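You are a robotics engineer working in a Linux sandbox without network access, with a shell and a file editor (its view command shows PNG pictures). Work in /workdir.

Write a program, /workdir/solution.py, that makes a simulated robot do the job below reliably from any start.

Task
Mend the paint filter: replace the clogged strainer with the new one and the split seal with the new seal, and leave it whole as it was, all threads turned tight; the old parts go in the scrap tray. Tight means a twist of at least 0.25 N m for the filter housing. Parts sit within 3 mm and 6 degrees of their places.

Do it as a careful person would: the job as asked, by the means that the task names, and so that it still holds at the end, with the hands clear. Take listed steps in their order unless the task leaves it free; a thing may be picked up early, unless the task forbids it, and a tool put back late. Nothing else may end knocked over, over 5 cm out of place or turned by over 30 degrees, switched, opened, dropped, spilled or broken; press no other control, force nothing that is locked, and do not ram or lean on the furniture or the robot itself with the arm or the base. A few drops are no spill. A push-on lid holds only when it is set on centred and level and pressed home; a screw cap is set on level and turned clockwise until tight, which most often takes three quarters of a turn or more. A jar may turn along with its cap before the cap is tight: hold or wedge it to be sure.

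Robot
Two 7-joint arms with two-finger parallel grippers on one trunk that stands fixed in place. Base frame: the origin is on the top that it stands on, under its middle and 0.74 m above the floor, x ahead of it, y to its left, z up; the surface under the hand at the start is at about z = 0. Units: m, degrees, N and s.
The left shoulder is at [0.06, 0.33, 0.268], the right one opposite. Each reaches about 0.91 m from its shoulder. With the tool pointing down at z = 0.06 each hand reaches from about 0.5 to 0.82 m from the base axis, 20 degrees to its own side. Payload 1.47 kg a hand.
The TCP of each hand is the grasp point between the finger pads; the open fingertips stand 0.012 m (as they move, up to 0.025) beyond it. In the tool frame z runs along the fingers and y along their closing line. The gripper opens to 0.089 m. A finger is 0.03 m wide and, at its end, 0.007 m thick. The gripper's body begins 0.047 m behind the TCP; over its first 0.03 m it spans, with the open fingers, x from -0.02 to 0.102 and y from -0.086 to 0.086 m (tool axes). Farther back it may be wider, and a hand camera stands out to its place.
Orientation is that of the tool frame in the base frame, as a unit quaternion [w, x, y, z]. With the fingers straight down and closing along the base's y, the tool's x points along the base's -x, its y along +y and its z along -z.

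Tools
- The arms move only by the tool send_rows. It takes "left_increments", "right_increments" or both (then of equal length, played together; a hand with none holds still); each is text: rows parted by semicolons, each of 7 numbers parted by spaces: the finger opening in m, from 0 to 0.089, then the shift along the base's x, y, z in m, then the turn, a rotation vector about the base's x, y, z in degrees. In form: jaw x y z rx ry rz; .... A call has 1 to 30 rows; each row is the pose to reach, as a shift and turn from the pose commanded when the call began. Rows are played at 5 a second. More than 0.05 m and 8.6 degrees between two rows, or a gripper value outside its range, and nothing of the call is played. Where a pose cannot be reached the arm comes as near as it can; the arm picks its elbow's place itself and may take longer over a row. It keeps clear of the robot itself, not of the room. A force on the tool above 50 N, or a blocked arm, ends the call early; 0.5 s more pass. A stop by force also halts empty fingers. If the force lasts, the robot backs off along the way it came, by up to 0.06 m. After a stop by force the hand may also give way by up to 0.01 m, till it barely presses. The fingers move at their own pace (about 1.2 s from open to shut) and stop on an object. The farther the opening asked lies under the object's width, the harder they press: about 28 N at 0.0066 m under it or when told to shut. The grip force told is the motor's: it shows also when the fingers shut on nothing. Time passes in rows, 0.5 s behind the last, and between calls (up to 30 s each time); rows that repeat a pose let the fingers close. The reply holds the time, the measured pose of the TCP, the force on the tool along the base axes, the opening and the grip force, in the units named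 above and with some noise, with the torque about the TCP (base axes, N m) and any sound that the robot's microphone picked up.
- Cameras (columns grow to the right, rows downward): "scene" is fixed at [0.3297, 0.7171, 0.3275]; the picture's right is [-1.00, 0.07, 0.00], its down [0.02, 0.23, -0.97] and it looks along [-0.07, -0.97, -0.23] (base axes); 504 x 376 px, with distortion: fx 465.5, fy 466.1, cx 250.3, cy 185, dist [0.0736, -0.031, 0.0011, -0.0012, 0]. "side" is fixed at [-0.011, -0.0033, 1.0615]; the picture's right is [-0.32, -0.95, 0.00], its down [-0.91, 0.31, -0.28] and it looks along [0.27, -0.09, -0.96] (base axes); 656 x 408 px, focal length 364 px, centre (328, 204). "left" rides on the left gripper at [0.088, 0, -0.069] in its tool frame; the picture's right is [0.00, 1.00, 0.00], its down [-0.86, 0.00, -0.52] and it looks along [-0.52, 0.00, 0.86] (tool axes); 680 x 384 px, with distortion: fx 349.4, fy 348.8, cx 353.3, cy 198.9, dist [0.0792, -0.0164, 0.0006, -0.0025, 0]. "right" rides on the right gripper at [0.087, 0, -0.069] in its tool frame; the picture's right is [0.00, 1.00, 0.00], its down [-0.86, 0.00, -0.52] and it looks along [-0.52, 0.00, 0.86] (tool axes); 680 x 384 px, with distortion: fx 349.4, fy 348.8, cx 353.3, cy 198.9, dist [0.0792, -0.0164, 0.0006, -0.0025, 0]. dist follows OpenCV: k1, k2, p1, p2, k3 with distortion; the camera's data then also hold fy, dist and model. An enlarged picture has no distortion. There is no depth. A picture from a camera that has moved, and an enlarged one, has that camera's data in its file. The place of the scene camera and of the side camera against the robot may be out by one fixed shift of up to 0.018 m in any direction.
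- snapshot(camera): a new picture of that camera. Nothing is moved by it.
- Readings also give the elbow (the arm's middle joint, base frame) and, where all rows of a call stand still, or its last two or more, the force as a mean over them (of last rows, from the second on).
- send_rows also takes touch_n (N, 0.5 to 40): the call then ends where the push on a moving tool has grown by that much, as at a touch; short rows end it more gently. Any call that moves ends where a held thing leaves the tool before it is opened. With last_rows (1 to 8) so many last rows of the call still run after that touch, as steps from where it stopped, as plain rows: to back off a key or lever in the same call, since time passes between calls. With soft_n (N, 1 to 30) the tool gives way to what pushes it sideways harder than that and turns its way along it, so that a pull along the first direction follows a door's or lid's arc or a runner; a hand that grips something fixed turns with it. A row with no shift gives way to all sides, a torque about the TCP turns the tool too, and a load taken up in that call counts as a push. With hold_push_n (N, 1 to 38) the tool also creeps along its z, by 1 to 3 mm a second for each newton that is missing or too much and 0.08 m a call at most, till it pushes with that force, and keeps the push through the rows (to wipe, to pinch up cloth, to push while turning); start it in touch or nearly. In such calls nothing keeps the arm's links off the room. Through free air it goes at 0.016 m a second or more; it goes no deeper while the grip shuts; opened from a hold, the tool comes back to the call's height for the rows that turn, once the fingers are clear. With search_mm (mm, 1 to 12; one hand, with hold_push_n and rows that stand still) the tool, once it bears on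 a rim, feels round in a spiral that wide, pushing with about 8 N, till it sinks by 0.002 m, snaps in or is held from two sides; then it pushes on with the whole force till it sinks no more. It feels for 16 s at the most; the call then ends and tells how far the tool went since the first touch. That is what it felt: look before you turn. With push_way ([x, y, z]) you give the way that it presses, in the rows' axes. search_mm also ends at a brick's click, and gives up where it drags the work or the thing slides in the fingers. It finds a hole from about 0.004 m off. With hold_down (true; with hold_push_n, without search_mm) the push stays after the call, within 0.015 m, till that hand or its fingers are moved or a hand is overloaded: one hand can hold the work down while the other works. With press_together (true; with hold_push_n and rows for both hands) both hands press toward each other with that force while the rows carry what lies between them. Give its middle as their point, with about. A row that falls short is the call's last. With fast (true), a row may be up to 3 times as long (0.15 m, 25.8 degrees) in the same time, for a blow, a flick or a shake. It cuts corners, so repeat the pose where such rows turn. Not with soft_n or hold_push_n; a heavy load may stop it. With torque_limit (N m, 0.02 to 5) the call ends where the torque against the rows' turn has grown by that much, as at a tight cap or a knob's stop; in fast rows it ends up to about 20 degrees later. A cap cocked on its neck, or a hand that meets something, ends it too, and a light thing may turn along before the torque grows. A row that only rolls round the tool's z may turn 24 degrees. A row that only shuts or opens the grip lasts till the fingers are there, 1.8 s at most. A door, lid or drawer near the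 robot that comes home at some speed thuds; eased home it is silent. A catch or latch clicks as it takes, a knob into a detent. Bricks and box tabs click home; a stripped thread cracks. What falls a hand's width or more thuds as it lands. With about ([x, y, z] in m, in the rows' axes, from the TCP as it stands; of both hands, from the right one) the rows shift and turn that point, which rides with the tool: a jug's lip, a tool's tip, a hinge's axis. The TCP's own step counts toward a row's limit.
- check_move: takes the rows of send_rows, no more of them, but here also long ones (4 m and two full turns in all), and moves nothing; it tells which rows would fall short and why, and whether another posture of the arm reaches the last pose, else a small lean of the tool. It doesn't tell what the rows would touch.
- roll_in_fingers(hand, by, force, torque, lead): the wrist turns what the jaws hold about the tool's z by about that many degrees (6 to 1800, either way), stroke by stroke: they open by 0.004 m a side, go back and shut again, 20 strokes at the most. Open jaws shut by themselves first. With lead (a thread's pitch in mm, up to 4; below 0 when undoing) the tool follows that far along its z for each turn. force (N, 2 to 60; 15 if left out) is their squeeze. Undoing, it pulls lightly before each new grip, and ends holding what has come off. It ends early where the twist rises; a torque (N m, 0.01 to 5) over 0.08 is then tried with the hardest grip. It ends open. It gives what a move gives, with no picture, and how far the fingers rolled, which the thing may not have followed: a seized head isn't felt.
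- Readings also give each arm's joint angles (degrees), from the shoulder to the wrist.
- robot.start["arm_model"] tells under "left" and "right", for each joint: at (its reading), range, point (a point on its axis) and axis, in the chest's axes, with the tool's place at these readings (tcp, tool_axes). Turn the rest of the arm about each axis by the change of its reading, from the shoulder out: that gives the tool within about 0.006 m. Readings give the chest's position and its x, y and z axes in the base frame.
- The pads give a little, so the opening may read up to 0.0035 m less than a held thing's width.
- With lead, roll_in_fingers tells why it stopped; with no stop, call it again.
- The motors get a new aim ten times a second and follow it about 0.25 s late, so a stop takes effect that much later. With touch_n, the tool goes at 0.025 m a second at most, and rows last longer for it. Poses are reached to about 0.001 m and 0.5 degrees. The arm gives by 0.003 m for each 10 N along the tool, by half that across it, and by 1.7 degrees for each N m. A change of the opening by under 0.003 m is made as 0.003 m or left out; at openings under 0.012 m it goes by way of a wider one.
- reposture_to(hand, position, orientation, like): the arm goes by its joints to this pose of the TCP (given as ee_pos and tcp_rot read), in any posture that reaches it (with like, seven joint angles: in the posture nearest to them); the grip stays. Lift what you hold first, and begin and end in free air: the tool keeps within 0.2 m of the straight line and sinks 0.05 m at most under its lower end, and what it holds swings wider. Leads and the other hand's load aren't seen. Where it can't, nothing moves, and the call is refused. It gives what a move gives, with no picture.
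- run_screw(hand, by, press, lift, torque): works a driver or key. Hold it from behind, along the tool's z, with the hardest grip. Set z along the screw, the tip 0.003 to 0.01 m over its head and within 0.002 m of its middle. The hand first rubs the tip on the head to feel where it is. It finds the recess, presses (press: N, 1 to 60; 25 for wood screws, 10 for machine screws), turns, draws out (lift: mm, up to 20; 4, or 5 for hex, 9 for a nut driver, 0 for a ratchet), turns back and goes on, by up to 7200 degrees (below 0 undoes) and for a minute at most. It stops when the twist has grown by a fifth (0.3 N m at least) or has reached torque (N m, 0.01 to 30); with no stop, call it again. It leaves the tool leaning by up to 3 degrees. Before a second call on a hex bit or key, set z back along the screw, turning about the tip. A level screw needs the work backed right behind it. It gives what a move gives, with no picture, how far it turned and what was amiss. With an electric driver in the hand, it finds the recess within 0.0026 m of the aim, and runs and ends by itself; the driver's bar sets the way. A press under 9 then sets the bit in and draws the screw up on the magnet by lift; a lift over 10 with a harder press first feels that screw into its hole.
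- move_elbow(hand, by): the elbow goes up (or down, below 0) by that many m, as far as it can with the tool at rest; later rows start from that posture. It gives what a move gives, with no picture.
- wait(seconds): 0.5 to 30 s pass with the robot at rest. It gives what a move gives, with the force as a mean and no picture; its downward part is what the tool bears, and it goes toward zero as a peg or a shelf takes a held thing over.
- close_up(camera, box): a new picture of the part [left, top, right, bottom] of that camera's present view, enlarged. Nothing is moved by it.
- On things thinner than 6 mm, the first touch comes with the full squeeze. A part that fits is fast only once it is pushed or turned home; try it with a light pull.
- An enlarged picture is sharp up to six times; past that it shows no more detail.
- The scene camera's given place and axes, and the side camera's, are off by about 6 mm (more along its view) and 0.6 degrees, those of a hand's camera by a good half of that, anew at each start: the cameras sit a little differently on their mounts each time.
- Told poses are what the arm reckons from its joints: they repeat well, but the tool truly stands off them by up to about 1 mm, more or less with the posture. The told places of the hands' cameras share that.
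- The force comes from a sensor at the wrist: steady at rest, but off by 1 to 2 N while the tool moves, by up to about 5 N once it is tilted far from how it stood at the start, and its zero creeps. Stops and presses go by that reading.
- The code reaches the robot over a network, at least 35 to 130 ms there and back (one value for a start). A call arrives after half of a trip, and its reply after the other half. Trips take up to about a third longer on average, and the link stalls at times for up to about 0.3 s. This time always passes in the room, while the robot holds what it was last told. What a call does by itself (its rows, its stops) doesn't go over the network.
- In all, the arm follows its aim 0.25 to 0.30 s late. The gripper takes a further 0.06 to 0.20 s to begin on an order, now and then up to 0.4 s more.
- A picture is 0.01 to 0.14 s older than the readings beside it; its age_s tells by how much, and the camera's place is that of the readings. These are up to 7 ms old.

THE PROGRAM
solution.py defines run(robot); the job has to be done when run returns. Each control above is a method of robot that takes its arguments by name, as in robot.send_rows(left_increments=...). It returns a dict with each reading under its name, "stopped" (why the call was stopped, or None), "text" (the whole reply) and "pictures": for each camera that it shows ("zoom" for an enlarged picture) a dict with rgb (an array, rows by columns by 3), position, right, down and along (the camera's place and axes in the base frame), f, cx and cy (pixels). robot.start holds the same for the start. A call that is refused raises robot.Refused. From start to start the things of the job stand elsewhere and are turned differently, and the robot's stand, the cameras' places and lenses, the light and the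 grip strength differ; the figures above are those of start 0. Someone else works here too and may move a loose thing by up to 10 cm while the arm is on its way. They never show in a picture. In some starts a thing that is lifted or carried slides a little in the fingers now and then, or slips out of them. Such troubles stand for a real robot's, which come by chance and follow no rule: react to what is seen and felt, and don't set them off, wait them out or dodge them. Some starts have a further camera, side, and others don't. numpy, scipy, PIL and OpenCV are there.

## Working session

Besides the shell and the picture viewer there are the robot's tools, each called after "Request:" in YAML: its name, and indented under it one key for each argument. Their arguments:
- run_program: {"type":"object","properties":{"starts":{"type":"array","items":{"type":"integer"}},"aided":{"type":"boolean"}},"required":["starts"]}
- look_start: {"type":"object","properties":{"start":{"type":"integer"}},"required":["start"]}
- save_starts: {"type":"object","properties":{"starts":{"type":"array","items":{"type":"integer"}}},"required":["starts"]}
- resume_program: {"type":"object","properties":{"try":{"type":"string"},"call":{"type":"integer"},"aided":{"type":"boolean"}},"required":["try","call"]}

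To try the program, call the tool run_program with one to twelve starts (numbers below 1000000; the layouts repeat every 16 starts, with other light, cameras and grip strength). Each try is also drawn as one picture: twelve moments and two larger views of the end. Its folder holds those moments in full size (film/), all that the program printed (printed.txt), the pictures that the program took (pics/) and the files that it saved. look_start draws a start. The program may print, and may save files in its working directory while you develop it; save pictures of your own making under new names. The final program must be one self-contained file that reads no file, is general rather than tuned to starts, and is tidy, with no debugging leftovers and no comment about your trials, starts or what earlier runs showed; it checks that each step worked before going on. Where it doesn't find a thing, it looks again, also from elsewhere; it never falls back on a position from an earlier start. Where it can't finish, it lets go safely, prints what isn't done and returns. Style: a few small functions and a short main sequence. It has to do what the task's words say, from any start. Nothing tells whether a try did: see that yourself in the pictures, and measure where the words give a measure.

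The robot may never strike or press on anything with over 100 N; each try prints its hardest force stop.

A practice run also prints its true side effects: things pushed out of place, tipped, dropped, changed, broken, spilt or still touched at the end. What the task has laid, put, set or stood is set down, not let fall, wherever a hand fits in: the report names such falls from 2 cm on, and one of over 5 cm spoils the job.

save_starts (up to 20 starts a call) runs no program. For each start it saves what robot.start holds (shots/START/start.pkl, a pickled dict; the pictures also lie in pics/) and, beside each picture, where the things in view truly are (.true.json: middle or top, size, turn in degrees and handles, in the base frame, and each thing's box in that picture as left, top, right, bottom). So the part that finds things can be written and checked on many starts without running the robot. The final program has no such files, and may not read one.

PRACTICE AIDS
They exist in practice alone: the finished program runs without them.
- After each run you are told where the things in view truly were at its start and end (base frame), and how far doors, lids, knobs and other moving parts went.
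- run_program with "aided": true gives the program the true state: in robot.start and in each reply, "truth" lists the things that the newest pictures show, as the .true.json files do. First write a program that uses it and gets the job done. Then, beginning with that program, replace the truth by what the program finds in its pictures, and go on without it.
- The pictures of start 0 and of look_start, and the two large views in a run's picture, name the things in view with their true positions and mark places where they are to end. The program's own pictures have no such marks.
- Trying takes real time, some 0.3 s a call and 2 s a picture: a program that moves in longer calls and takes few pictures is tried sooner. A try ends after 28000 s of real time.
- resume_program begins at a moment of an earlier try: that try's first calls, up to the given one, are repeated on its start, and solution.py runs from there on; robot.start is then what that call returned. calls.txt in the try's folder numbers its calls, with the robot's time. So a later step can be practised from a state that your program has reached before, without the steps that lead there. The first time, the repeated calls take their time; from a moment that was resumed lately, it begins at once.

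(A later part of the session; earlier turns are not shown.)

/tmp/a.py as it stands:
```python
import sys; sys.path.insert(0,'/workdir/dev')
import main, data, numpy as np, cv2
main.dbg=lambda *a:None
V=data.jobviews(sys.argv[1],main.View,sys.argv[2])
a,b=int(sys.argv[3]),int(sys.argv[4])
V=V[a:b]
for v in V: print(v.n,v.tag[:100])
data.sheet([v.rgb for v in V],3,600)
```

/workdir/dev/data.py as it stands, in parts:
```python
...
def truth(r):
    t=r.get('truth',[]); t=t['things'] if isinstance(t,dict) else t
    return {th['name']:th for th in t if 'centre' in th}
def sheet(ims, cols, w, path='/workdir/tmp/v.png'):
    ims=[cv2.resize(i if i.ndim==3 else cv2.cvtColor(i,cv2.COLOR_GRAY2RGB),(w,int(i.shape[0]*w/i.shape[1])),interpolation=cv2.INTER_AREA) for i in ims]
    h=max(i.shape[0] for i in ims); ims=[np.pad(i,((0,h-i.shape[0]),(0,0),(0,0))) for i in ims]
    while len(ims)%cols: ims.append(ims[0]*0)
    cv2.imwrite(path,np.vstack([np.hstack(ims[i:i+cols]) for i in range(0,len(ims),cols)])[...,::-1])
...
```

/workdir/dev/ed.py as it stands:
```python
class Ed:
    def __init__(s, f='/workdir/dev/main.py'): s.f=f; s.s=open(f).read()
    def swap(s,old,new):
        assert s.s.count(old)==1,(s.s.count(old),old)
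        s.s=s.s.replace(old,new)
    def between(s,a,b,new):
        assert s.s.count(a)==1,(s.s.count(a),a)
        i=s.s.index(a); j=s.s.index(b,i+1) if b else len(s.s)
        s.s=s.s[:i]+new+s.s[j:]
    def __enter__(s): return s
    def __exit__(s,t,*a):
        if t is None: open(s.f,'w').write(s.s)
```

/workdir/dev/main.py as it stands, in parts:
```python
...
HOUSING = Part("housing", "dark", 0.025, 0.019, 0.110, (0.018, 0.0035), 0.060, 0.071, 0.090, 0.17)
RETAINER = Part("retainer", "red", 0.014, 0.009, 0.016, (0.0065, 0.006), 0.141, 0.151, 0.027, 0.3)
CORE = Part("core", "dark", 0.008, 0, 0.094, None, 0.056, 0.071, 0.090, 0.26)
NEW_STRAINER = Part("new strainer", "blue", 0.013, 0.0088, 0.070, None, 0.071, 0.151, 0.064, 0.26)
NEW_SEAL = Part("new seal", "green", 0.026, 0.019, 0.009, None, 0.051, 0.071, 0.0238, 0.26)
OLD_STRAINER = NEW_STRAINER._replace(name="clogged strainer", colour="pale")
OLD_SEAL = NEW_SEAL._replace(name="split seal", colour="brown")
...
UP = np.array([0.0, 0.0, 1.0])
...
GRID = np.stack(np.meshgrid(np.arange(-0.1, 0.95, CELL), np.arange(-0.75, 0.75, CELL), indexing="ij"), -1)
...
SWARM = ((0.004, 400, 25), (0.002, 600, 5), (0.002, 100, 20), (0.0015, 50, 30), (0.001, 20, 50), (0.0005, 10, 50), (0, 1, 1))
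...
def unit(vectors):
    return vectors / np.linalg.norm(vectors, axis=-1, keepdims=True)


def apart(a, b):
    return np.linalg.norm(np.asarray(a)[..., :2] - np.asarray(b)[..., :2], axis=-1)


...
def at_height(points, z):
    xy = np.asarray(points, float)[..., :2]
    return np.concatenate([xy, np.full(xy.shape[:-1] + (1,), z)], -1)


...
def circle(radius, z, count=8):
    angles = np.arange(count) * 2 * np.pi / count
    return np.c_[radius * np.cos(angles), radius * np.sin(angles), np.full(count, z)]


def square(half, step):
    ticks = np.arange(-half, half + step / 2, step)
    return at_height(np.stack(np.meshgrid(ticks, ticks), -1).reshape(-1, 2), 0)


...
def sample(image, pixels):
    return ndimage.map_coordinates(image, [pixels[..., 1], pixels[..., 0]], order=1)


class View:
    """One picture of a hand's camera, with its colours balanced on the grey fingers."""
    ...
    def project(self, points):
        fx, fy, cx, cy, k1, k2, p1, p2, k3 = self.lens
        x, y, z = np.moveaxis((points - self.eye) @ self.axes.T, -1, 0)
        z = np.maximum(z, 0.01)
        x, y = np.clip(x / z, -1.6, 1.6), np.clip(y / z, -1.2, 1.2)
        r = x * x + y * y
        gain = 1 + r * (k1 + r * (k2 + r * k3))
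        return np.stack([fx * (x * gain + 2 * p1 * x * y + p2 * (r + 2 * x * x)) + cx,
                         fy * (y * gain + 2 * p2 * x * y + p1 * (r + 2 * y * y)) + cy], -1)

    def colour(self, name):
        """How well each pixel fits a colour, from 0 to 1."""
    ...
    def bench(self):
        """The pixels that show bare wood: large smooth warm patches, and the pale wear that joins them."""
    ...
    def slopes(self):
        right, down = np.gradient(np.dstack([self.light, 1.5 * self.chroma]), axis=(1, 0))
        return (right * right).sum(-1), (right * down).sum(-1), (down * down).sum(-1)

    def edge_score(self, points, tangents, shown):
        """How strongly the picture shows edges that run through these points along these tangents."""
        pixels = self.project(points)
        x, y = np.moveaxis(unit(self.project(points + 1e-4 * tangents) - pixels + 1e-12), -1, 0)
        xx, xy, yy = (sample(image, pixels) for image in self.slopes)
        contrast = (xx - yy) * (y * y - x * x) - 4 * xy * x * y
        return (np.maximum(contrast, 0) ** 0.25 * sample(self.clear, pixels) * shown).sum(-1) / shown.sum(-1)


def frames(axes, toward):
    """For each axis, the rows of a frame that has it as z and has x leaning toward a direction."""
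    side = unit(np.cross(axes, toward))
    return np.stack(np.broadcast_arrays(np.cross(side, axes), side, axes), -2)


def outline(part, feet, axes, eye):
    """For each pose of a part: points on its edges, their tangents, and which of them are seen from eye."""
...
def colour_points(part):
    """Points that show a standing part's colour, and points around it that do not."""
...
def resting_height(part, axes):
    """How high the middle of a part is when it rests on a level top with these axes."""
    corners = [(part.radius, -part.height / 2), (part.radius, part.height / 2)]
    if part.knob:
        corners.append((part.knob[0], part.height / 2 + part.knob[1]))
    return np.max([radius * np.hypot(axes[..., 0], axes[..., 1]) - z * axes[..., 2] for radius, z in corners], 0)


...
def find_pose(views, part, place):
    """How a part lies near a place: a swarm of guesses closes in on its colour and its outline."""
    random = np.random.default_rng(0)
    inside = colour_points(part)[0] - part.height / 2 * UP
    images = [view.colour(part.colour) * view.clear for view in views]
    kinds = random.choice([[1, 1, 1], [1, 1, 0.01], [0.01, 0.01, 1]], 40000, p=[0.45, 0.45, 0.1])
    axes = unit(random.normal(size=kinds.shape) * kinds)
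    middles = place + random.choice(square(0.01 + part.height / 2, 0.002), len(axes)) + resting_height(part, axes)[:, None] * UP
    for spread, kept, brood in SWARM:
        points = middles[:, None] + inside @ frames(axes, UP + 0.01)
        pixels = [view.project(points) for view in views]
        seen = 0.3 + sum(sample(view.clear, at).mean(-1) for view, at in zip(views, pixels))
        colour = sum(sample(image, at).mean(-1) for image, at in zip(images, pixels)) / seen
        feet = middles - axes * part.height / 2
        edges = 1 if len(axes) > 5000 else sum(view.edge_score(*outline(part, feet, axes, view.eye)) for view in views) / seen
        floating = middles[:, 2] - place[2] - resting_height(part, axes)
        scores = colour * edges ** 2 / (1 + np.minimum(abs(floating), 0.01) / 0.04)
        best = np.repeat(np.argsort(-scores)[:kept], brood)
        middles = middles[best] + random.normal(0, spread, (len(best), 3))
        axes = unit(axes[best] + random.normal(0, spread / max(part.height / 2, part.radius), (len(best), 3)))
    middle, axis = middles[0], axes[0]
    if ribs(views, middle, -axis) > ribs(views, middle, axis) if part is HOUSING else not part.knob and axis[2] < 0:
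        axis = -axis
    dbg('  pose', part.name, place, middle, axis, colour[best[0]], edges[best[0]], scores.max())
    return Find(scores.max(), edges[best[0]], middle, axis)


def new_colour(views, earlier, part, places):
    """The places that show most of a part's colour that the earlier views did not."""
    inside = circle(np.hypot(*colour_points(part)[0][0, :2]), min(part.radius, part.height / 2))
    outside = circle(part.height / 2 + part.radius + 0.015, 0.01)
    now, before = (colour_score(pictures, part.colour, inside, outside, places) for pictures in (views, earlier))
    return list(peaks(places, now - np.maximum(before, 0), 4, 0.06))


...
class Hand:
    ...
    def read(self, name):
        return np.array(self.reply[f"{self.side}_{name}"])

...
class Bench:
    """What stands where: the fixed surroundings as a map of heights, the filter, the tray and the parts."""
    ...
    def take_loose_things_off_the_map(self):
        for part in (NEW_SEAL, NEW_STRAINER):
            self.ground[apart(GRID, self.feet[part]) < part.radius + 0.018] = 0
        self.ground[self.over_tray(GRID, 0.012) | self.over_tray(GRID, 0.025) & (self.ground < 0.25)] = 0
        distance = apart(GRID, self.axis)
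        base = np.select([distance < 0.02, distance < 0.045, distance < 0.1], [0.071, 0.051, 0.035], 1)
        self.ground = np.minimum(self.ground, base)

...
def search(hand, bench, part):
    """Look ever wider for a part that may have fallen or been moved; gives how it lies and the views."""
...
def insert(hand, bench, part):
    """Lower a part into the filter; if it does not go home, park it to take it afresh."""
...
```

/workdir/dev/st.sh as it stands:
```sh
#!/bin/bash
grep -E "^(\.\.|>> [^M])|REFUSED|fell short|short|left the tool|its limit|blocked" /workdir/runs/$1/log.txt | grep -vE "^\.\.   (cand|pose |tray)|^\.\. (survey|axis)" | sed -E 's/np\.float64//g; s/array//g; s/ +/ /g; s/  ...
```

```bash
cd /workdir && for s in 52 54; do echo == $s; dev/st.sh 020_start$s 150 | grep -vE "let go .* True|touch|poses|grasp .* True" | head -60; done; ls runs/020_start52 | grep -v pkl
```

```text
== 52
.. STEP housing take_off
.. STEP retainer park
.. STEP clogged strainer scrap
.. INJECTED [0.3252 0.3806 0.2641]
.. slipped clogged strainer [0.3252 0.3806 0.2641]
.. far clogged strainer 0.22 0.1548 0.8417 0.5004 [0.3719 0.3717 0.0198] T[0.371, 0.372, 0.017]t90
.. near clogged strainer 0.1548 0.5004 [0.3719 0.3717 0.0198] 83.9149 -11.8133 T[0.371, 0.372, 0.017]t90
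.. STEP core park
.. INJECTED [0.2729 0.114 0.2898]
.. slipped core [0.2729 0.114 0.2898]
.. far core 0.22 0.1313 0.8891 0.3813 [0.2413 0.1219 0.008 ] T[0.242, 0.122, 0.008]t90
.. near core 0.1313 0.3813 [0.2413 0.1219 0.008 ] 89.7899 171.0309 T[0.242, 0.122, 0.008]t90
.. tip core 74.9149 0.0695 [-0. 0.003 1. ]
#163 t=321.3 send_rows ['0.00000 0.00000 0.00000 0.24850 -0.05544 -0.11775 -0.33337 /26'] p=[0.2192, 0.1256, 0.0966] F=[-0.1, 0.1, -0.4] Tz=-0.01 gap=
.. slipped core [0.2192 0.1256 0.0966]
.. far core 0.22 0.1228 0.9048 0.3711 [0.2381 0.1236 0.0077] T[0.238, 0.124, 0.008]t90
.. near core 0.1228 0.3711 [0.2381 0.1236 0.0077] 89.3391 170.1191 T[0.238, 0.124, 0.008]t90
.. tip core 74.0925 0.0696 [-0. 0.0057 1. ]
.. far core 0.22 0.1256 0.9062 0.3741 [ 0.2811 -0.1513 0.0471] T[0.282, -0.151, 0.048]t0
.. near core 0.1256 0.3741 [ 0.2811 -0.1513 0.0471] 0.3719 8.6105 T[0.282, -0.151, 0.048]t0
.. STEP split seal scrap
.. INJECTED [0.4096 0.3592 0.2237]
.. slipped split seal [0.4096 0.3592 0.2237]
.. far split seal 0.22 0.1618 0.6396 0.4374 [0.4118 0.3645 0.0199] T[0.413, 0.365, 0.022]t34
.. near split seal 0.1618 0.4374 [0.4118 0.3645 0.0199] 33.9551 -11.1562 T[0.413, 0.365, 0.022]t34
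.. STEP new seal insert
.. locate new seal guess [0.5142 0.174 0. ] [0.5134 0.1736 0. ] 3 T[0.514, 0.173, 0.005]t0
.. INJECTED [0.4566 0.1415 0.2235]
.. slipped new seal [0.4566 0.1415 0.2235]
.. far new seal 0.22 0.213 0.9091 0.4903 [0.4549 0.1785 0.0037] T[0.456, 0.178, 0.005]t180
.. near new seal 0.213 0.4903 [0.4549 0.1785 0.0037] 0.4989 28.6602 T[0.456, 0.178, 0.005]t180
.. STEP core insert
.. locate core guess [0.2004 0.13 0. ] [0.2012 0.1302 0. ] 3 T[0.201, 0.13, 0.048]t0
.. searched core [ 2.5 -1.55 -0.1 ]
.. STEP new strainer insert
.. locate new strainer guess [0.4146 0.1964 0. ] [0.415 0.1954 0. ] 3 T[0.415, 0.195, 0.035]t0
.. STEP retainer insert
.. locate retainer guess [0.2803 0.2302 0. ] [0.2803 0.23 0. ] 3 T[0.281, 0.229, 0.011]t0
.. INJECTED [0.318 0.1742 0.2273]
.. slipped retainer [0.318 0.1742 0.2273]
.. far retainer 0.22 0.1749 0.8824 0.4516 [0.2355 0.1474 0.0151] T[0.239, 0.148, 0.014]t90
.. near retainer 0.1348 0.3867 [0.235 0.1465 0.0142] 93.9026 26.8905 T[0.239, 0.148, 0.014]t90
.. tip retainer 60.0 0.0267 [ 0.3282 -0.0169 0.9445]
.. far retainer 0.22 0.1239 0.9069 0.3701 [ 0.2687 -0.1324 0.0083] T[0.27, -0.133, 0.011]t0
.. near retainer 0.1239 0.3701 [ 0.2687 -0.1324 0.0083] 1.4427 10.8233 T[0.27, -0.133, 0.011]t0
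.. STEP housing screw_on
.. locate housing guess [0.2194 0.0097 0. ] [0.218 0.0089 0. ] 3 T[0.219, 0.009, 0.057]t0
.. INJECTED [0.2762 0.0403 0.2904]
.. slipped housing [0.2762 0.0403 0.2904]
.. far housing 0.22 0.0883 0.851 0.3172 [ 0.1604 -0.0053 0.0254] T[0.16, -0.007, 0.025]t90
.. near housing 0.0637 0.2651 [ 0.161 -0.0063 0.0253] 90.2374 -162.6886 T[0.16, -0.007, 0.025]t90
.. tip housing 0 0.0359 [-1. 0.0032 -0.0041]
.. far housing 0.22 0.0724 0.8841 0.2872 [ 0.262 -0.0267 0.0257] T[0.261, -0.027, 0.025]t90
.. near housing 0.0724 0.2872 [ 0.262 -0.0267 0.0257] 89.3771 -178.5534 T[0.261, -0.027, 0.025]t90
.. tip housing 74.4455 0.0805 [0. 0.0072 1. ]
.. far housing 0.22 0.0416 0.803 0.2277 [ 0.249 -0.0257 0.0566] T[0.25, -0.026, 0.057]t0
.. far housing 0.42 0.0422 0.6957 0.2319 [ 0.2472 -0.0253 0.0586] T[0.25, -0.026, 0.057]t0
.. near housing 0.0407 0.2289 [ 0.2487 -0.0257 0.0563] 0.6105 -51.5593 T[0.25, -0.026, 0.057]t0
.. tight 1062.0 True
== 54
.. STEP housing take_off
.. STEP retainer park
.. INJECTED [0.3397 0.1903 0.1344]
.. slipped retainer [0.3397 0.1903 0.1344]
.. far retainer 0.22 0.1034 0.8695 0.3461 [0.3637 0.2799 0.0083] T[0.363, 0.28, 0.011]t0
.. near retainer 0.1019 0.344 [0.3631 0.2795 0.006 ] 1.0027 108.7743 T[0.363, 0.28, 0.011]t0
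.. grasp retainer False off [-0.5742 -0.9017 -0.1 ]
.. far retainer 0.22 0.1075 0.9091 0.3501 [0.2831 0.2849 0.0068] T[0.284, 0.286, 0.011]t0
.. near retainer 0.1056 0.3467 [0.2842 0.2851 0.0067] 0.5222 140.8163 T[0.284, 0.286, 0.011]t0
.. STEP clogged strainer scrap
.. tray (([0.159, 0.116, 0. ]), 93) T[0.16, 0.12, 0.018]t0
.. STEP core park
.. STEP split seal scrap
.. INJECTED [0.1611 0.0818 0.2237]
.. slipped split seal [0.1611 0.0818 0.2237]
.. far split seal 0.22 0.1877 0.7755 0.4551 [0.1618 0.081 0.006 ] T[0.161, 0.082, 0.009]t0
.. near split seal 0.1877 0.4551 [0.1618 0.081 0.006 ] 3.2439 152.57 T[0.161, 0.082, 0.009]t0
.. STEP new seal insert
.. locate new seal guess [ 0.168 -0.194 0. ] [ 0.1662 -0.1986 0. ] 3 T[0.166, -0.197, 0.005]t0
.. INJECTED [ 0.2496 -0.2209 0.2234]
.. slipped new seal [ 0.2496 -0.2209 0.2234]
.. far new seal 0.22 0.1559 0.8696 0.4265 [ 0.3244 -0.138 0.004 ] T[0.325, -0.137, 0.005]t180
.. near new seal 0.1822 0.4623 [ 0.3244 -0.1381 0.002 ] 0.4071 -12.4298 T[0.325, -0.137, 0.005]t180
.. STEP core insert
.. locate core guess [0.4598 0.2096 0. ] [0.4598 0.2088 0. ] 3 T[0.46, 0.21, 0.048]t0?
.. INJECTED [0.4038 0.0946 0.2907]
.. slipped core [0.4038 0.0946 0.2907]
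.. far core 0.22 0.0837 0.9091 0.3164 [0.4558 0.2068 0.0057] T[0.46, 0.21, 0.048]t0?
.. near core 0.0977 0.3374 [0.455 0.2064 0.0058] 89.7669 65.8313 T[0.46, 0.21, 0.048]t0?
.. tip core 74.6507 0.0695 [-0. -0.0071 1. ]
.. far core 0.22 0.1167 0.9084 0.3631 [0.4533 0.2659 0.0459] T[0.46, 0.21, 0.048]t0?
.. near core 0.1167 0.3631 [0.4533 0.2659 0.0459] 0.2103 -8.63 T[0.46, 0.21, 0.048]t0?
.. searched core [ 0.55 -1.5 0.6 ]
.. STEP new strainer insert
.. locate new strainer guess [ 0.36 -0.0722 0. ] [ 0.3622 -0.0738 0. ] 3 T[0.362, -0.073, 0.035]t0?
.. STEP retainer insert
.. locate retainer guess [0.3407 0.1902 0. ] [0.3409 0.1896 0. ] 3 T[0.341, 0.19, 0.011]t0?
.. STEP housing screw_on
.. locate housing guess [ 0.2402 -0.0696 0. ] [ 0.2398 -0.0712 0. ] 3 T[0.24, -0.07, 0.057]t0?
.. tight 1083.0 True
calls.txt
film
film.png
log.txt
pics
printed.txt
solution.py
```

```bash
cd /workdir && dev/st.sh 020_start53 170 | grep -vE "let go .* True|touch|poses" | tail -22; grep -m1 "^#119" runs/020_start51/log.txt | cut -c200-900; grep -m1 "^#163" runs/020_start52/log.txt | cut -c200-900; python3 /tmp/a.py 020_start53 'far new str' 0 18 | cut -c1-10 | tr '\n' ' '
```

```text
.. grasp core True off [-0.1 -0.4 0.5]
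.. INJECTED [ 0.2014 -0.1723 0.2596]
.. slipped core [ 0.2014 -0.1723 0.2596]
.. far core 0.22 0.1171 0.8896 0.3607 [ 0.2025 -0.1723 0.0468] T[0.204, -0.172, 0.048]t0
.. near core 0.1171 0.3607 [ 0.2025 -0.1723 0.0468] 0.8507 -9.1805 T[0.204, -0.172, 0.048]t0
.. grasp core True off [0.0506 0.0198 1. ]
.. STEP new strainer insert
.. locate new strainer guess [0.5258 0.1423 0. ] [0.5274 0.1473 0. ] 3 T[0.528, 0.148, 0.035]t0
.. grasp new strainer True off [-0. -0.4 -0.5]
.. INJECTED [0.4058 0.1022 0.2642]
.. slipped new strainer [0.4058 0.1022 0.2642]
.. far new strainer 0.22 0.0993 0.5122 0.3649 [0.497 0.1286 0.0136] T[0.497, 0.129, 0.013]t90
.. near new strainer 0.0912 0.3437 [0.496 0.1275 0.0139] 87.5118 -168.7075 T[0.497, 0.129, 0.013]t90
.. grasp new strainer True off [-0.002 -0.5991 0.2593]
.. tip new strainer 87.5451 0.0496 [-0. -0.003 1. ]
.. far new strainer 0.22 0.0193 0.2716 0.2909 [ 0.2313 -0.1941 0.0281] T[0.234, -0.193, 0.036]t177?
.. far new strainer 0.42 0.0121 0.3194 0.1931 [-0.0538 0.037 0.0356] T[0.234, -0.193, 0.036]t177?
.. far new strainer 0.42 0.0115 0.4235 0.1939 [-0.042 0.0241 0.0367] T[0.234, -0.193, 0.036]t177?
.. far new strainer 0.42 0.0288 0.4174 0.3029 [ 0.2374 -0.2105 0.0355] T[0.234, -0.193, 0.036]t177?
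.. far new strainer 0.42 0.0186 0.3386 0.2497 [0.0096 0.0459 0.0378] T[0.234, -0.193, 0.036]t177?
.. far new strainer 0.42 0.0137 0.3421 0.2154 [-0.053 0.0381 0.0342] T[0.234, -0.193, 0.036]t177?
>> Stopped: the new strainer was not found. Not done: insert the new strainer, insert the retainer, screw on the housing
 left hand out of reach, approached as far as the arm can: row 26 (row 26: joint 2, 4 at its end (1 is at the shoulder); short by 0.007 m and 0.0 degrees)
pped in row 6 (left hand): the held thing left the tool; the commanded pose is now the measured one
339 far ne 342 far ne 345 far ne 379 far ne 382 far ne 385 far ne 390 far ne 393 far ne 396 far ne 400 far ne 403 far ne 406 far ne 410 far ne 413 far ne 416 far ne 420 far ne 423 far ne 426 far ne 
```

View /workdir/runs/020_start53/film.png

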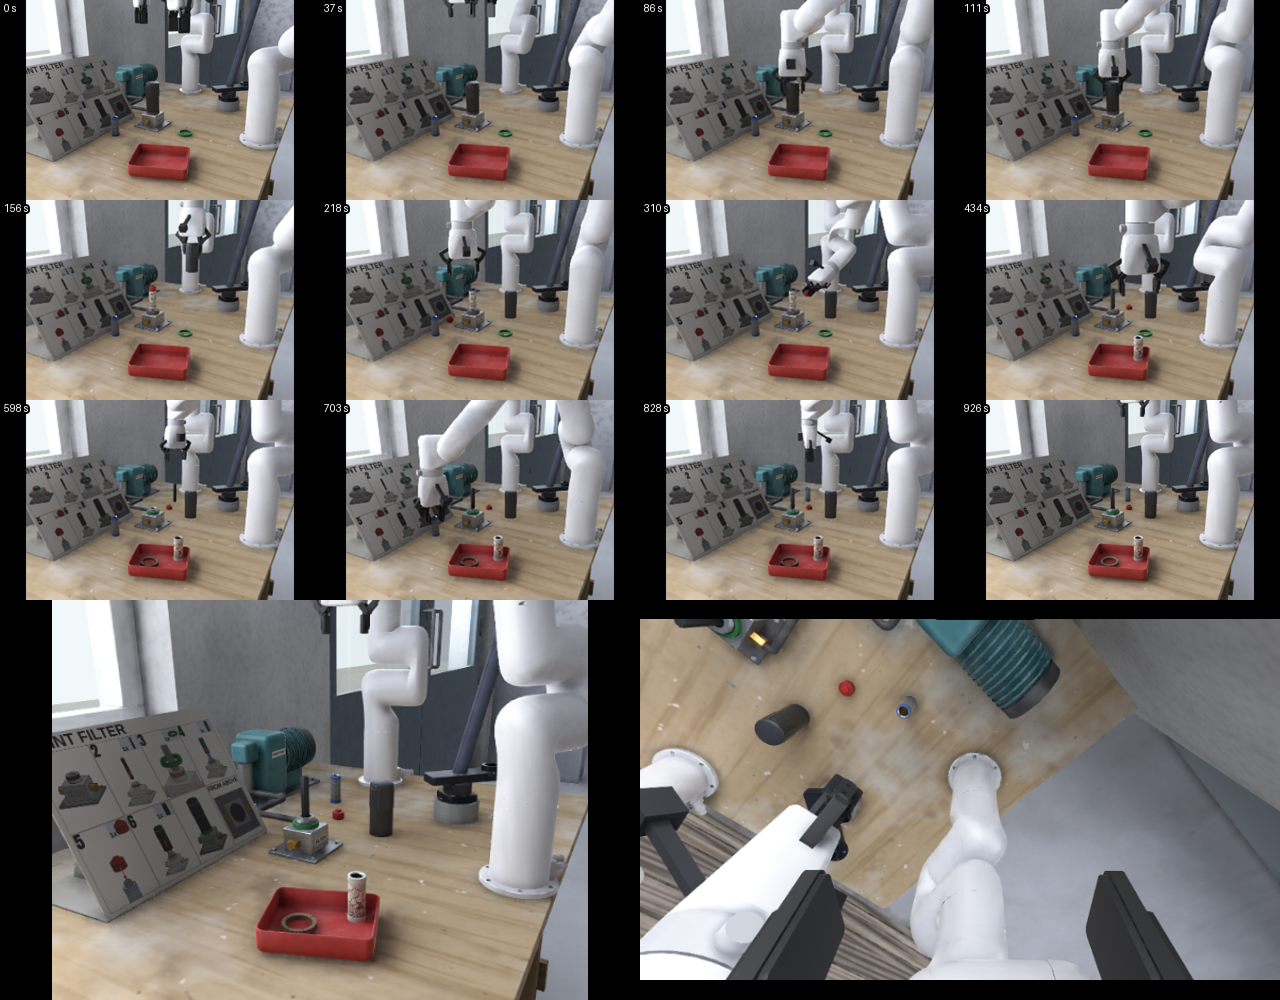

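```bash
cd /workdir/dev && cp main.py main_v4.py && cat > ev.py <<'E'
"""Search events (groups of views of a lost part) with truth, for offline tests."""
import re, glob, pickle, cv2, numpy as np
from scipy.spatial.transform import Rotation
from data import truth
NAMES=['housing','retainer','core','new strainer','new seal','clogged strainer','split seal']
def index(run):
    L=open(f'/workdir/runs/{run}/log.txt').read().split('\n'); bias=np.zeros(3); pend=[]; groups=[]; T={}; survey=None
    for l in L:
        m=re.match(r'#(\d+) snap (\w+)',l)
        if m: pend.append((int(m[1]),m[2],bias))
        elif l.startswith('.. ') and not l.startswith('..  '):
            if pend:
                fresh={}
                for n,_,_ in pend:
                    r=pickle.load(open(f'/workdir/runs/{run}/v{n:03d}.pkl','rb')); fresh.update({k.replace('filter ',''):t for k,t in truth(r).items()}); z=r['last'][pend[0][1]+'_ee_pos'][2]
                T={**T,**fresh}
                if survey is None: survey=pend[:10]
                name=[k for k in NAMES if re.match(r'\.\. (fallen low|fallen high|far|near|look) '+k,l)]
                if name: groups.append(dict(run=run,shots=pend,part=name[0],T=T,fresh=name[0] in fresh,z=z,survey=survey,tag=l[3:]))
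            pend=[]
            m=re.search(r'bias \[([^]]*)\]',l)
            if m: bias=np.array([float(x) for x in m[1].split()])
    return groups
def load(run,shots,View):
    out=[]
    for n,side,b in shots:
        r=pickle.load(open(f'/workdir/runs/{run}/v{n:03d}.pkl','rb')); p=r['pictures'][side]; p['rgb']=cv2.imdecode(p.pop('png'),1)[...,::-1].copy(); q=r['last']
        v=View(p,np.array(q[side+'_ee_pos']),Rotation.from_quat(q[side+'_tcp_rot'],scalar_first=True),q[side+'_finger_gap'],b); v.rgb=p['rgb']; v.n=n; out.append(v)
    return out
if __name__=='__main__':
    import sys
    E=[]; seen=set()
    for run in sorted(r.split('/')[-1] for pat in sys.argv[1:] for r in glob.glob('/workdir/runs/'+pat)):
        for g in index(run):
            if not g['fresh']: continue
            c=g['T'][g['part']]['centre']; key=(run,g['part'],tuple(np.round(c,2)),round(g['z'],1))
            if key in seen or c[2]<0: continue
            seen.add(key); E.append(g)
    pickle.dump(E,open('/workdir/tmp/events.pkl','wb'))
    import collections; print(len(E),collections.Counter((g['part'],round(g['z'],1)) for g in E))
E
python3 ev.py '017_*' '019_*' '020_*'; python3 - <<'E'
import pickle
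E=pickle.load(open('/workdir/tmp/events.pkl','rb')); print(E[0]['T'].keys()); print(E[0]['T']['housing'])
E
```

```text
101 Counter({('core', 0.2): 15, ('retainer', 0.2): 12, ('housing', 0.2): 11, ('core', 0.4): 11, ('clogged strainer', 0.2): 10, ('split seal', 0.2): 8, ('housing', 0.4): 7, ('clogged strainer', 0.4): 7, ('new strainer', 0.2): 6, ('retainer', 0.4): 5, ('new strainer', 0.4): 4, ('split seal', 0.4): 3, ('new seal', 0.2): 2})
dict_keys(['new seal', 'new strainer', 'housing', 'split seal', 'leaflet', 'scrap tray', 'retainer', 'clogged strainer'])
{'name': 'filter housing', 'centre': [0.491, -0.136, 0.025], 'size': [0.05, 0.05, 0.114], 'yaw': 48.0, 'tilt': 90, 'foot_top_z': [-0.01, 0.06]}
```

```bash
mkdir -p /workdir/dev/bench && cd /workdir/dev && cat > bench/b1.py <<'E'
import sys,time,pickle; sys.path.insert(0,'/workdir/dev')
import ev, main, data
from main import *
main.dbg=lambda *a:None
P={p.name:p for p in (HOUSING,RETAINER,CORE,NEW_STRAINER,NEW_SEAL,OLD_STRAINER,OLD_SEAL)}
E=pickle.load(open('/workdir/tmp/events.pkl','rb'))
ims=[]
for g in E:
    if g['part'] not in sys.argv[1:] or g['z']>0.3: continue
    V=ev.load(g['run'],g['shots'],View); part=P[g['part']]; c=np.array(g['T'][g['part']]['centre'])
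    u=max(V,key=lambda v:sample(cv2.erode(v.clear,np.ones((30,30))),v.project(c[None]))[0]); p=u.project(c); h=150 if part.height>0.05 else 90
    cut=lambda im: cv2.resize(cv2.getRectSubPix(im,(h,h),tuple(map(float,p))),(150,150),interpolation=cv2.INTER_LINEAR)
    g8=lambda im: cv2.cvtColor((np.clip(im,0,1)*255).astype(np.uint8),cv2.COLOR_GRAY2RGB)
    ims+=[cut(u.rgb),cut(g8(u.colour(part.colour))),cut(g8(u.colour('wood'))),cut(g8(u.bench))]
data.sheet(ims,12,150)
E
python3 bench/b1.py "new strainer" "clogged strainer" "split seal"
```

```text
(no output)
```

View /workdir/tmp/v.png

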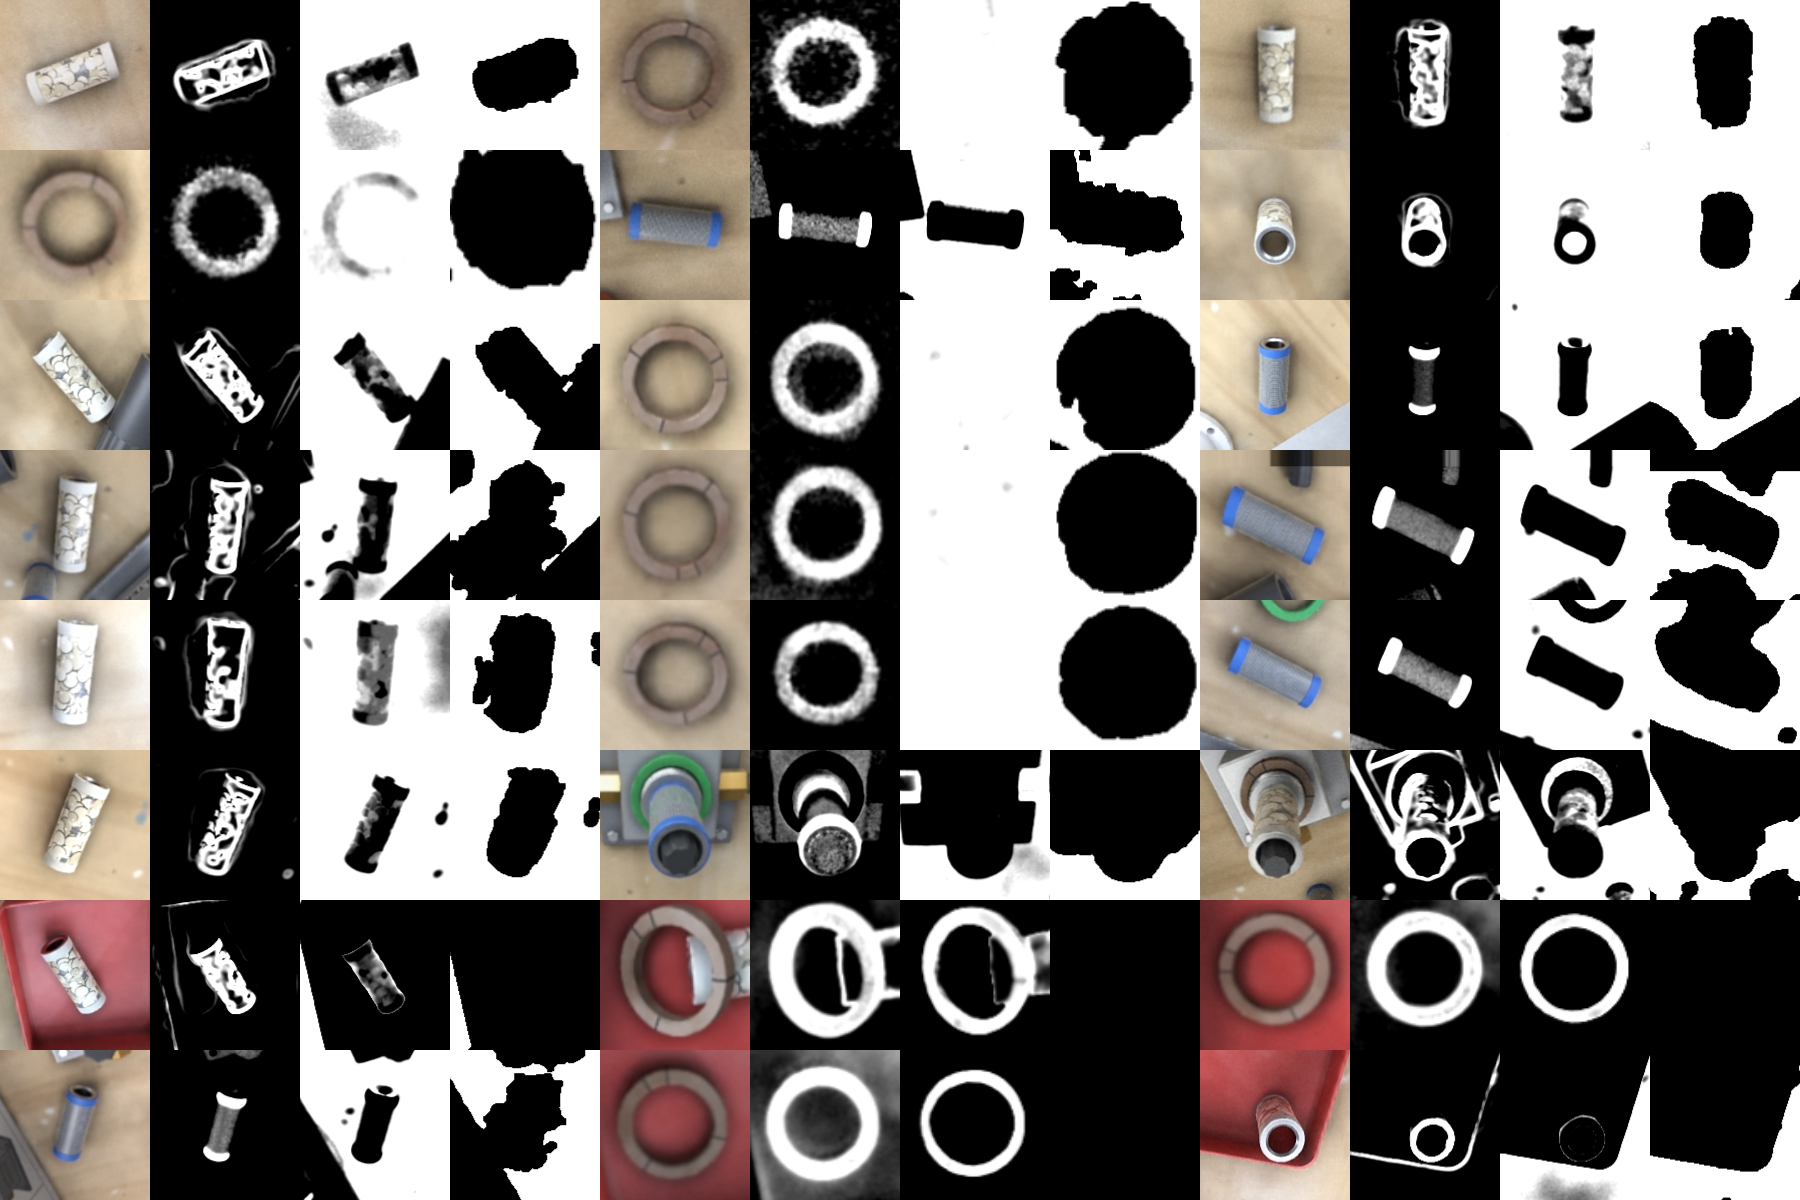

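```bash
cd /workdir/dev && cat > bench/exp.py <<'E'
import sys,time,pickle; sys.path.insert(0,'/workdir/dev')
import ev, main, data
from main import *
main.dbg=lambda *a:None
P={p.name:p for p in (HOUSING,RETAINER,CORE,NEW_STRAINER,NEW_SEAL,OLD_STRAINER,OLD_SEAL)}
E=pickle.load(open('/workdir/tmp/events.pkl','rb'))
def hide(view,part,foot):
    pts=foot+np.vstack([circle(part.radius+0.003,z,16) for z in (0,part.height+(part.knob[1] if part.knob else 0)+0.003)])
    cv2.fillConvexPoly(view.clear,cv2.convexHull(view.project(pts).astype(np.int32)),0)
def hide_ball(view,c,r):
    pts=c+r*unit(np.random.default_rng(0).normal(size=(200,3)))
    cv2.fillConvexPoly(view.clear,cv2.convexHull(view.project(pts).astype(np.int32)),0)
def ridge(view,eps=0.03):
    if not hasattr(view,'_r'):
        xx,xy,yy=view.slopes; n=cv2.dilate(xx+yy,np.ones((5,5)))+eps**2; view._r=(xx/n,xy/n,yy/n)
    return view._r
def edge_terms(view,points,tangents,shown,mode):
    pixels=view.project(points)
    x,y=np.moveaxis(unit(view.project(points+1e-4*tangents)-pixels+1e-12),-1,0)
    xx,xy,yy=(sample(im,pixels) for im in (ridge(view) if mode[0]=='r' else view.slopes))
    c=np.maximum((xx-yy)*(y*y-x*x)-4*xy*x*y,0)
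    e={'raw':lambda:c**0.25,'tanh':lambda:np.tanh(c**0.25/0.35),'r25':lambda:c**0.25,'r50':lambda:c**0.5,'cap':lambda:np.minimum(c**0.25/0.35,1)}[mode[1:] if mode[0]=='_' else mode]()
    w=sample(view.clear,pixels)*shown/shown.sum(-1,keepdims=True)
    return (e*w).sum(-1),w.sum(-1)
def fp(views,part,place,mode='_raw',prior=0.3,veto=True):
    random=np.random.default_rng(0)
    inside=colour_points(part)[0]-part.height/2*UP
    images=[view.colour(part.colour)*view.clear for view in views]
    kinds=random.choice([[1,1,1],[1,1,0.01],[0.01,0.01,1]],40000,p=[0.45,0.45,0.1])
    axes=unit(random.normal(size=kinds.shape)*kinds)
    middles=place+random.choice(square(0.01+part.height/2,0.002),len(axes))+resting_height(part,axes)[:,None]*UP
    for spread,kept,brood in SWARM:
        points=middles[:,None]+inside@frames(axes,UP+0.01)
        pixels=[view.project(points) for view in views]
        seen=prior+sum(sample(view.clear,at).mean(-1) for view,at in zip(views,pixels))
        colour=sum(sample(image,at).mean(-1) for image,at in zip(images,pixels))/seen
        if veto: colour=colour*np.prod([1-sample(view.bench,at).mean(-1) for view,at in zip(views,pixels)],0)
        feet=middles-axes*part.height/2
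        edges=1
        if len(axes)<=5000:
            e,w=np.sum([edge_terms(view,*outline(part,feet,axes,view.eye),mode) for view in views],0); edges=e/(w+prior)
        floating=middles[:,2]-place[2]-resting_height(part,axes)
        scores=colour*edges**2/(1+np.minimum(abs(floating),0.01)/0.04)
        best=np.repeat(np.argsort(-scores)[:kept],brood)
        middles=middles[best]+random.normal(0,spread,(len(best),3))
        axes=unit(axes[best]+random.normal(0,spread/max(part.height/2,part.radius),(len(best),3)))
    return scores.max(),colour[best[0]],edges[best[0]],middles[0],axes[0],seen[best[0]]-prior
def known(g,V,part):
    for name,t in g['T'].items():
        if name in P and P[name] is not part and (t['tilt']<5 or t['tilt']>175) and t['foot_top_z'][0]<0.02:
            for v in V: v.bench; hide(v,P[name],at_height(np.array(t['centre']),t['foot_top_z'][0]))
E
cat > bench/b2.py <<'E'
from exp import *
k=int(sys.argv[1]); out=[]; benches={}
for g in [g for g in E if g['z']<0.3][k::2]:
    V=ev.load(g['run'],g['shots'],View); part=P[g['part']]; c=np.array(g['T'][g['part']]['centre'])
    if g['run'] not in benches:
        S=ev.load(g['run'],g['survey'],View); b=Bench(S); b.take_loose_things_off_the_map(); benches={g['run']:b}
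    b=benches[g['run']]; known(g,V,part); floor=part.seat if apart(c,b.axis)<0.01 else 0
    rec=dict(run=g['run'],part=part.name,c=c,tilt=g['T'][part.name]['tilt'],dist=apart(c,V[0].tcp))
    for mode in sys.argv[2:]:
        rec['true',mode]=fp(V,part,at_height(c+[0.006,-0.006,0],floor),mode)
    for v in V: hide_ball(v,c,np.hypot(part.radius,part.height/2)+0.006)
    places=at_height(GRID[(b.ground<0.1)&(apart(GRID,V[0].tcp)<0.26)],0)
    leads=[p for p,_ in new_colour(V,() if 'new' in part.name else b.views,part,places)[:2]]+[at_height(b.axis,part.seat)]
    for mode in sys.argv[2:]:
        rec['false',mode]=max((fp(V,part,p,mode) for p in leads),key=lambda f:f[0])
    out.append(rec)
pickle.dump(out,open(f'/workdir/tmp/b2_{k}.pkl','wb'))
E
cd bench; time (for k in 0 1; do OMP_NUM_THREADS=1 timeout 570 python3 b2.py $k _raw _cap r50 & done; wait)
```

```text
real	9m30.012s
user	17m38.737s
sys	0m23.739s
```

```bash
cd /workdir/dev && python3 - <<'E'
from ed import Ed
with Ed() as e:
    e.swap('''    return ndimage.map_coordinates(image, [pixels[..., 1], pixels[..., 0]], order=1)
''','''    grid = pixels.reshape(len(pixels), -1, 2).astype(np.float32)
    return cv2.remap(image, grid, None, cv2.INTER_LINEAR).reshape(pixels.shape[:-1])
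''')
    e.swap("np.moveaxis((points - self.eye) @ self.axes.T, -1, 0)","np.tensordot(self.axes, points - self.eye, (1, -1)).astype(np.float32)")
    e.swap("], 40000, p=","], 30000, p=")
    e.swap("self.project(points + 1e-4 * tangents)","self.project(points + 0.001 * tangents)")
E
sed -i 's/,40000,/,30000,/; s/1e-4\*tangents/1e-3*tangents/' bench/exp.py
cd bench; cat > prof.py <<'E'
from exp import *
import cProfile,pstats
g=[g for g in E if g['z']<0.3 and g['part']=='housing'][0]
V=ev.load(g['run'],g['shots'],View); part=P[g['part']]; c=np.array(g['T'][g['part']]['centre'])
print(type(V[0].lens[0]),V[0].colour('dark').dtype,V[0].bench.dtype,V[0].slopes[0].dtype)
cProfile.run("print(fp(V,part,at_height(c,0)))","/tmp/p")
pstats.Stats('/tmp/p').sort_stats('tottime').print_stats(8)
E
OMP_NUM_THREADS=1 python3 prof.py | cut -c1-150
```

```text
<class 'float'> float32 float32 float32
(np.float64(0.07006178673601626), np.float32(0.9089343), np.float64(0.2776857945917843), array([ 0.48869824, -0.13483497,  0.02578786]), array([ 0.742
Mon Dec 28 17:50:35 2026    /tmp/p

         27822 function calls (27814 primitive calls) in 1.431 seconds

   Ordered by: internal time
   List reduced from 266 to 8 due to restriction <8>

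   ncalls  tottime  percall  cumtime  percall filename:lineno(function)
       51    0.313    0.006    0.466    0.009 /workdir/dev/main.py:148(project)
      231    0.182    0.001    0.182    0.001 {method 'reduce' of 'numpy.ufunc' objects}
       15    0.148    0.010    0.274    0.018 /workdir/dev/main.py:206(outline)
      123    0.134    0.001    0.134    0.001 {remap}
       15    0.107    0.007    0.907    0.060 /workdir/dev/bench/exp.py:17(edge_terms)
       60    0.103    0.002    0.103    0.002 /workdir/dev/main.py:226(<genexpr>)
       15    0.063    0.004    0.063    0.004 /workdir/dev/bench/exp.py:22(<lambda>)
```

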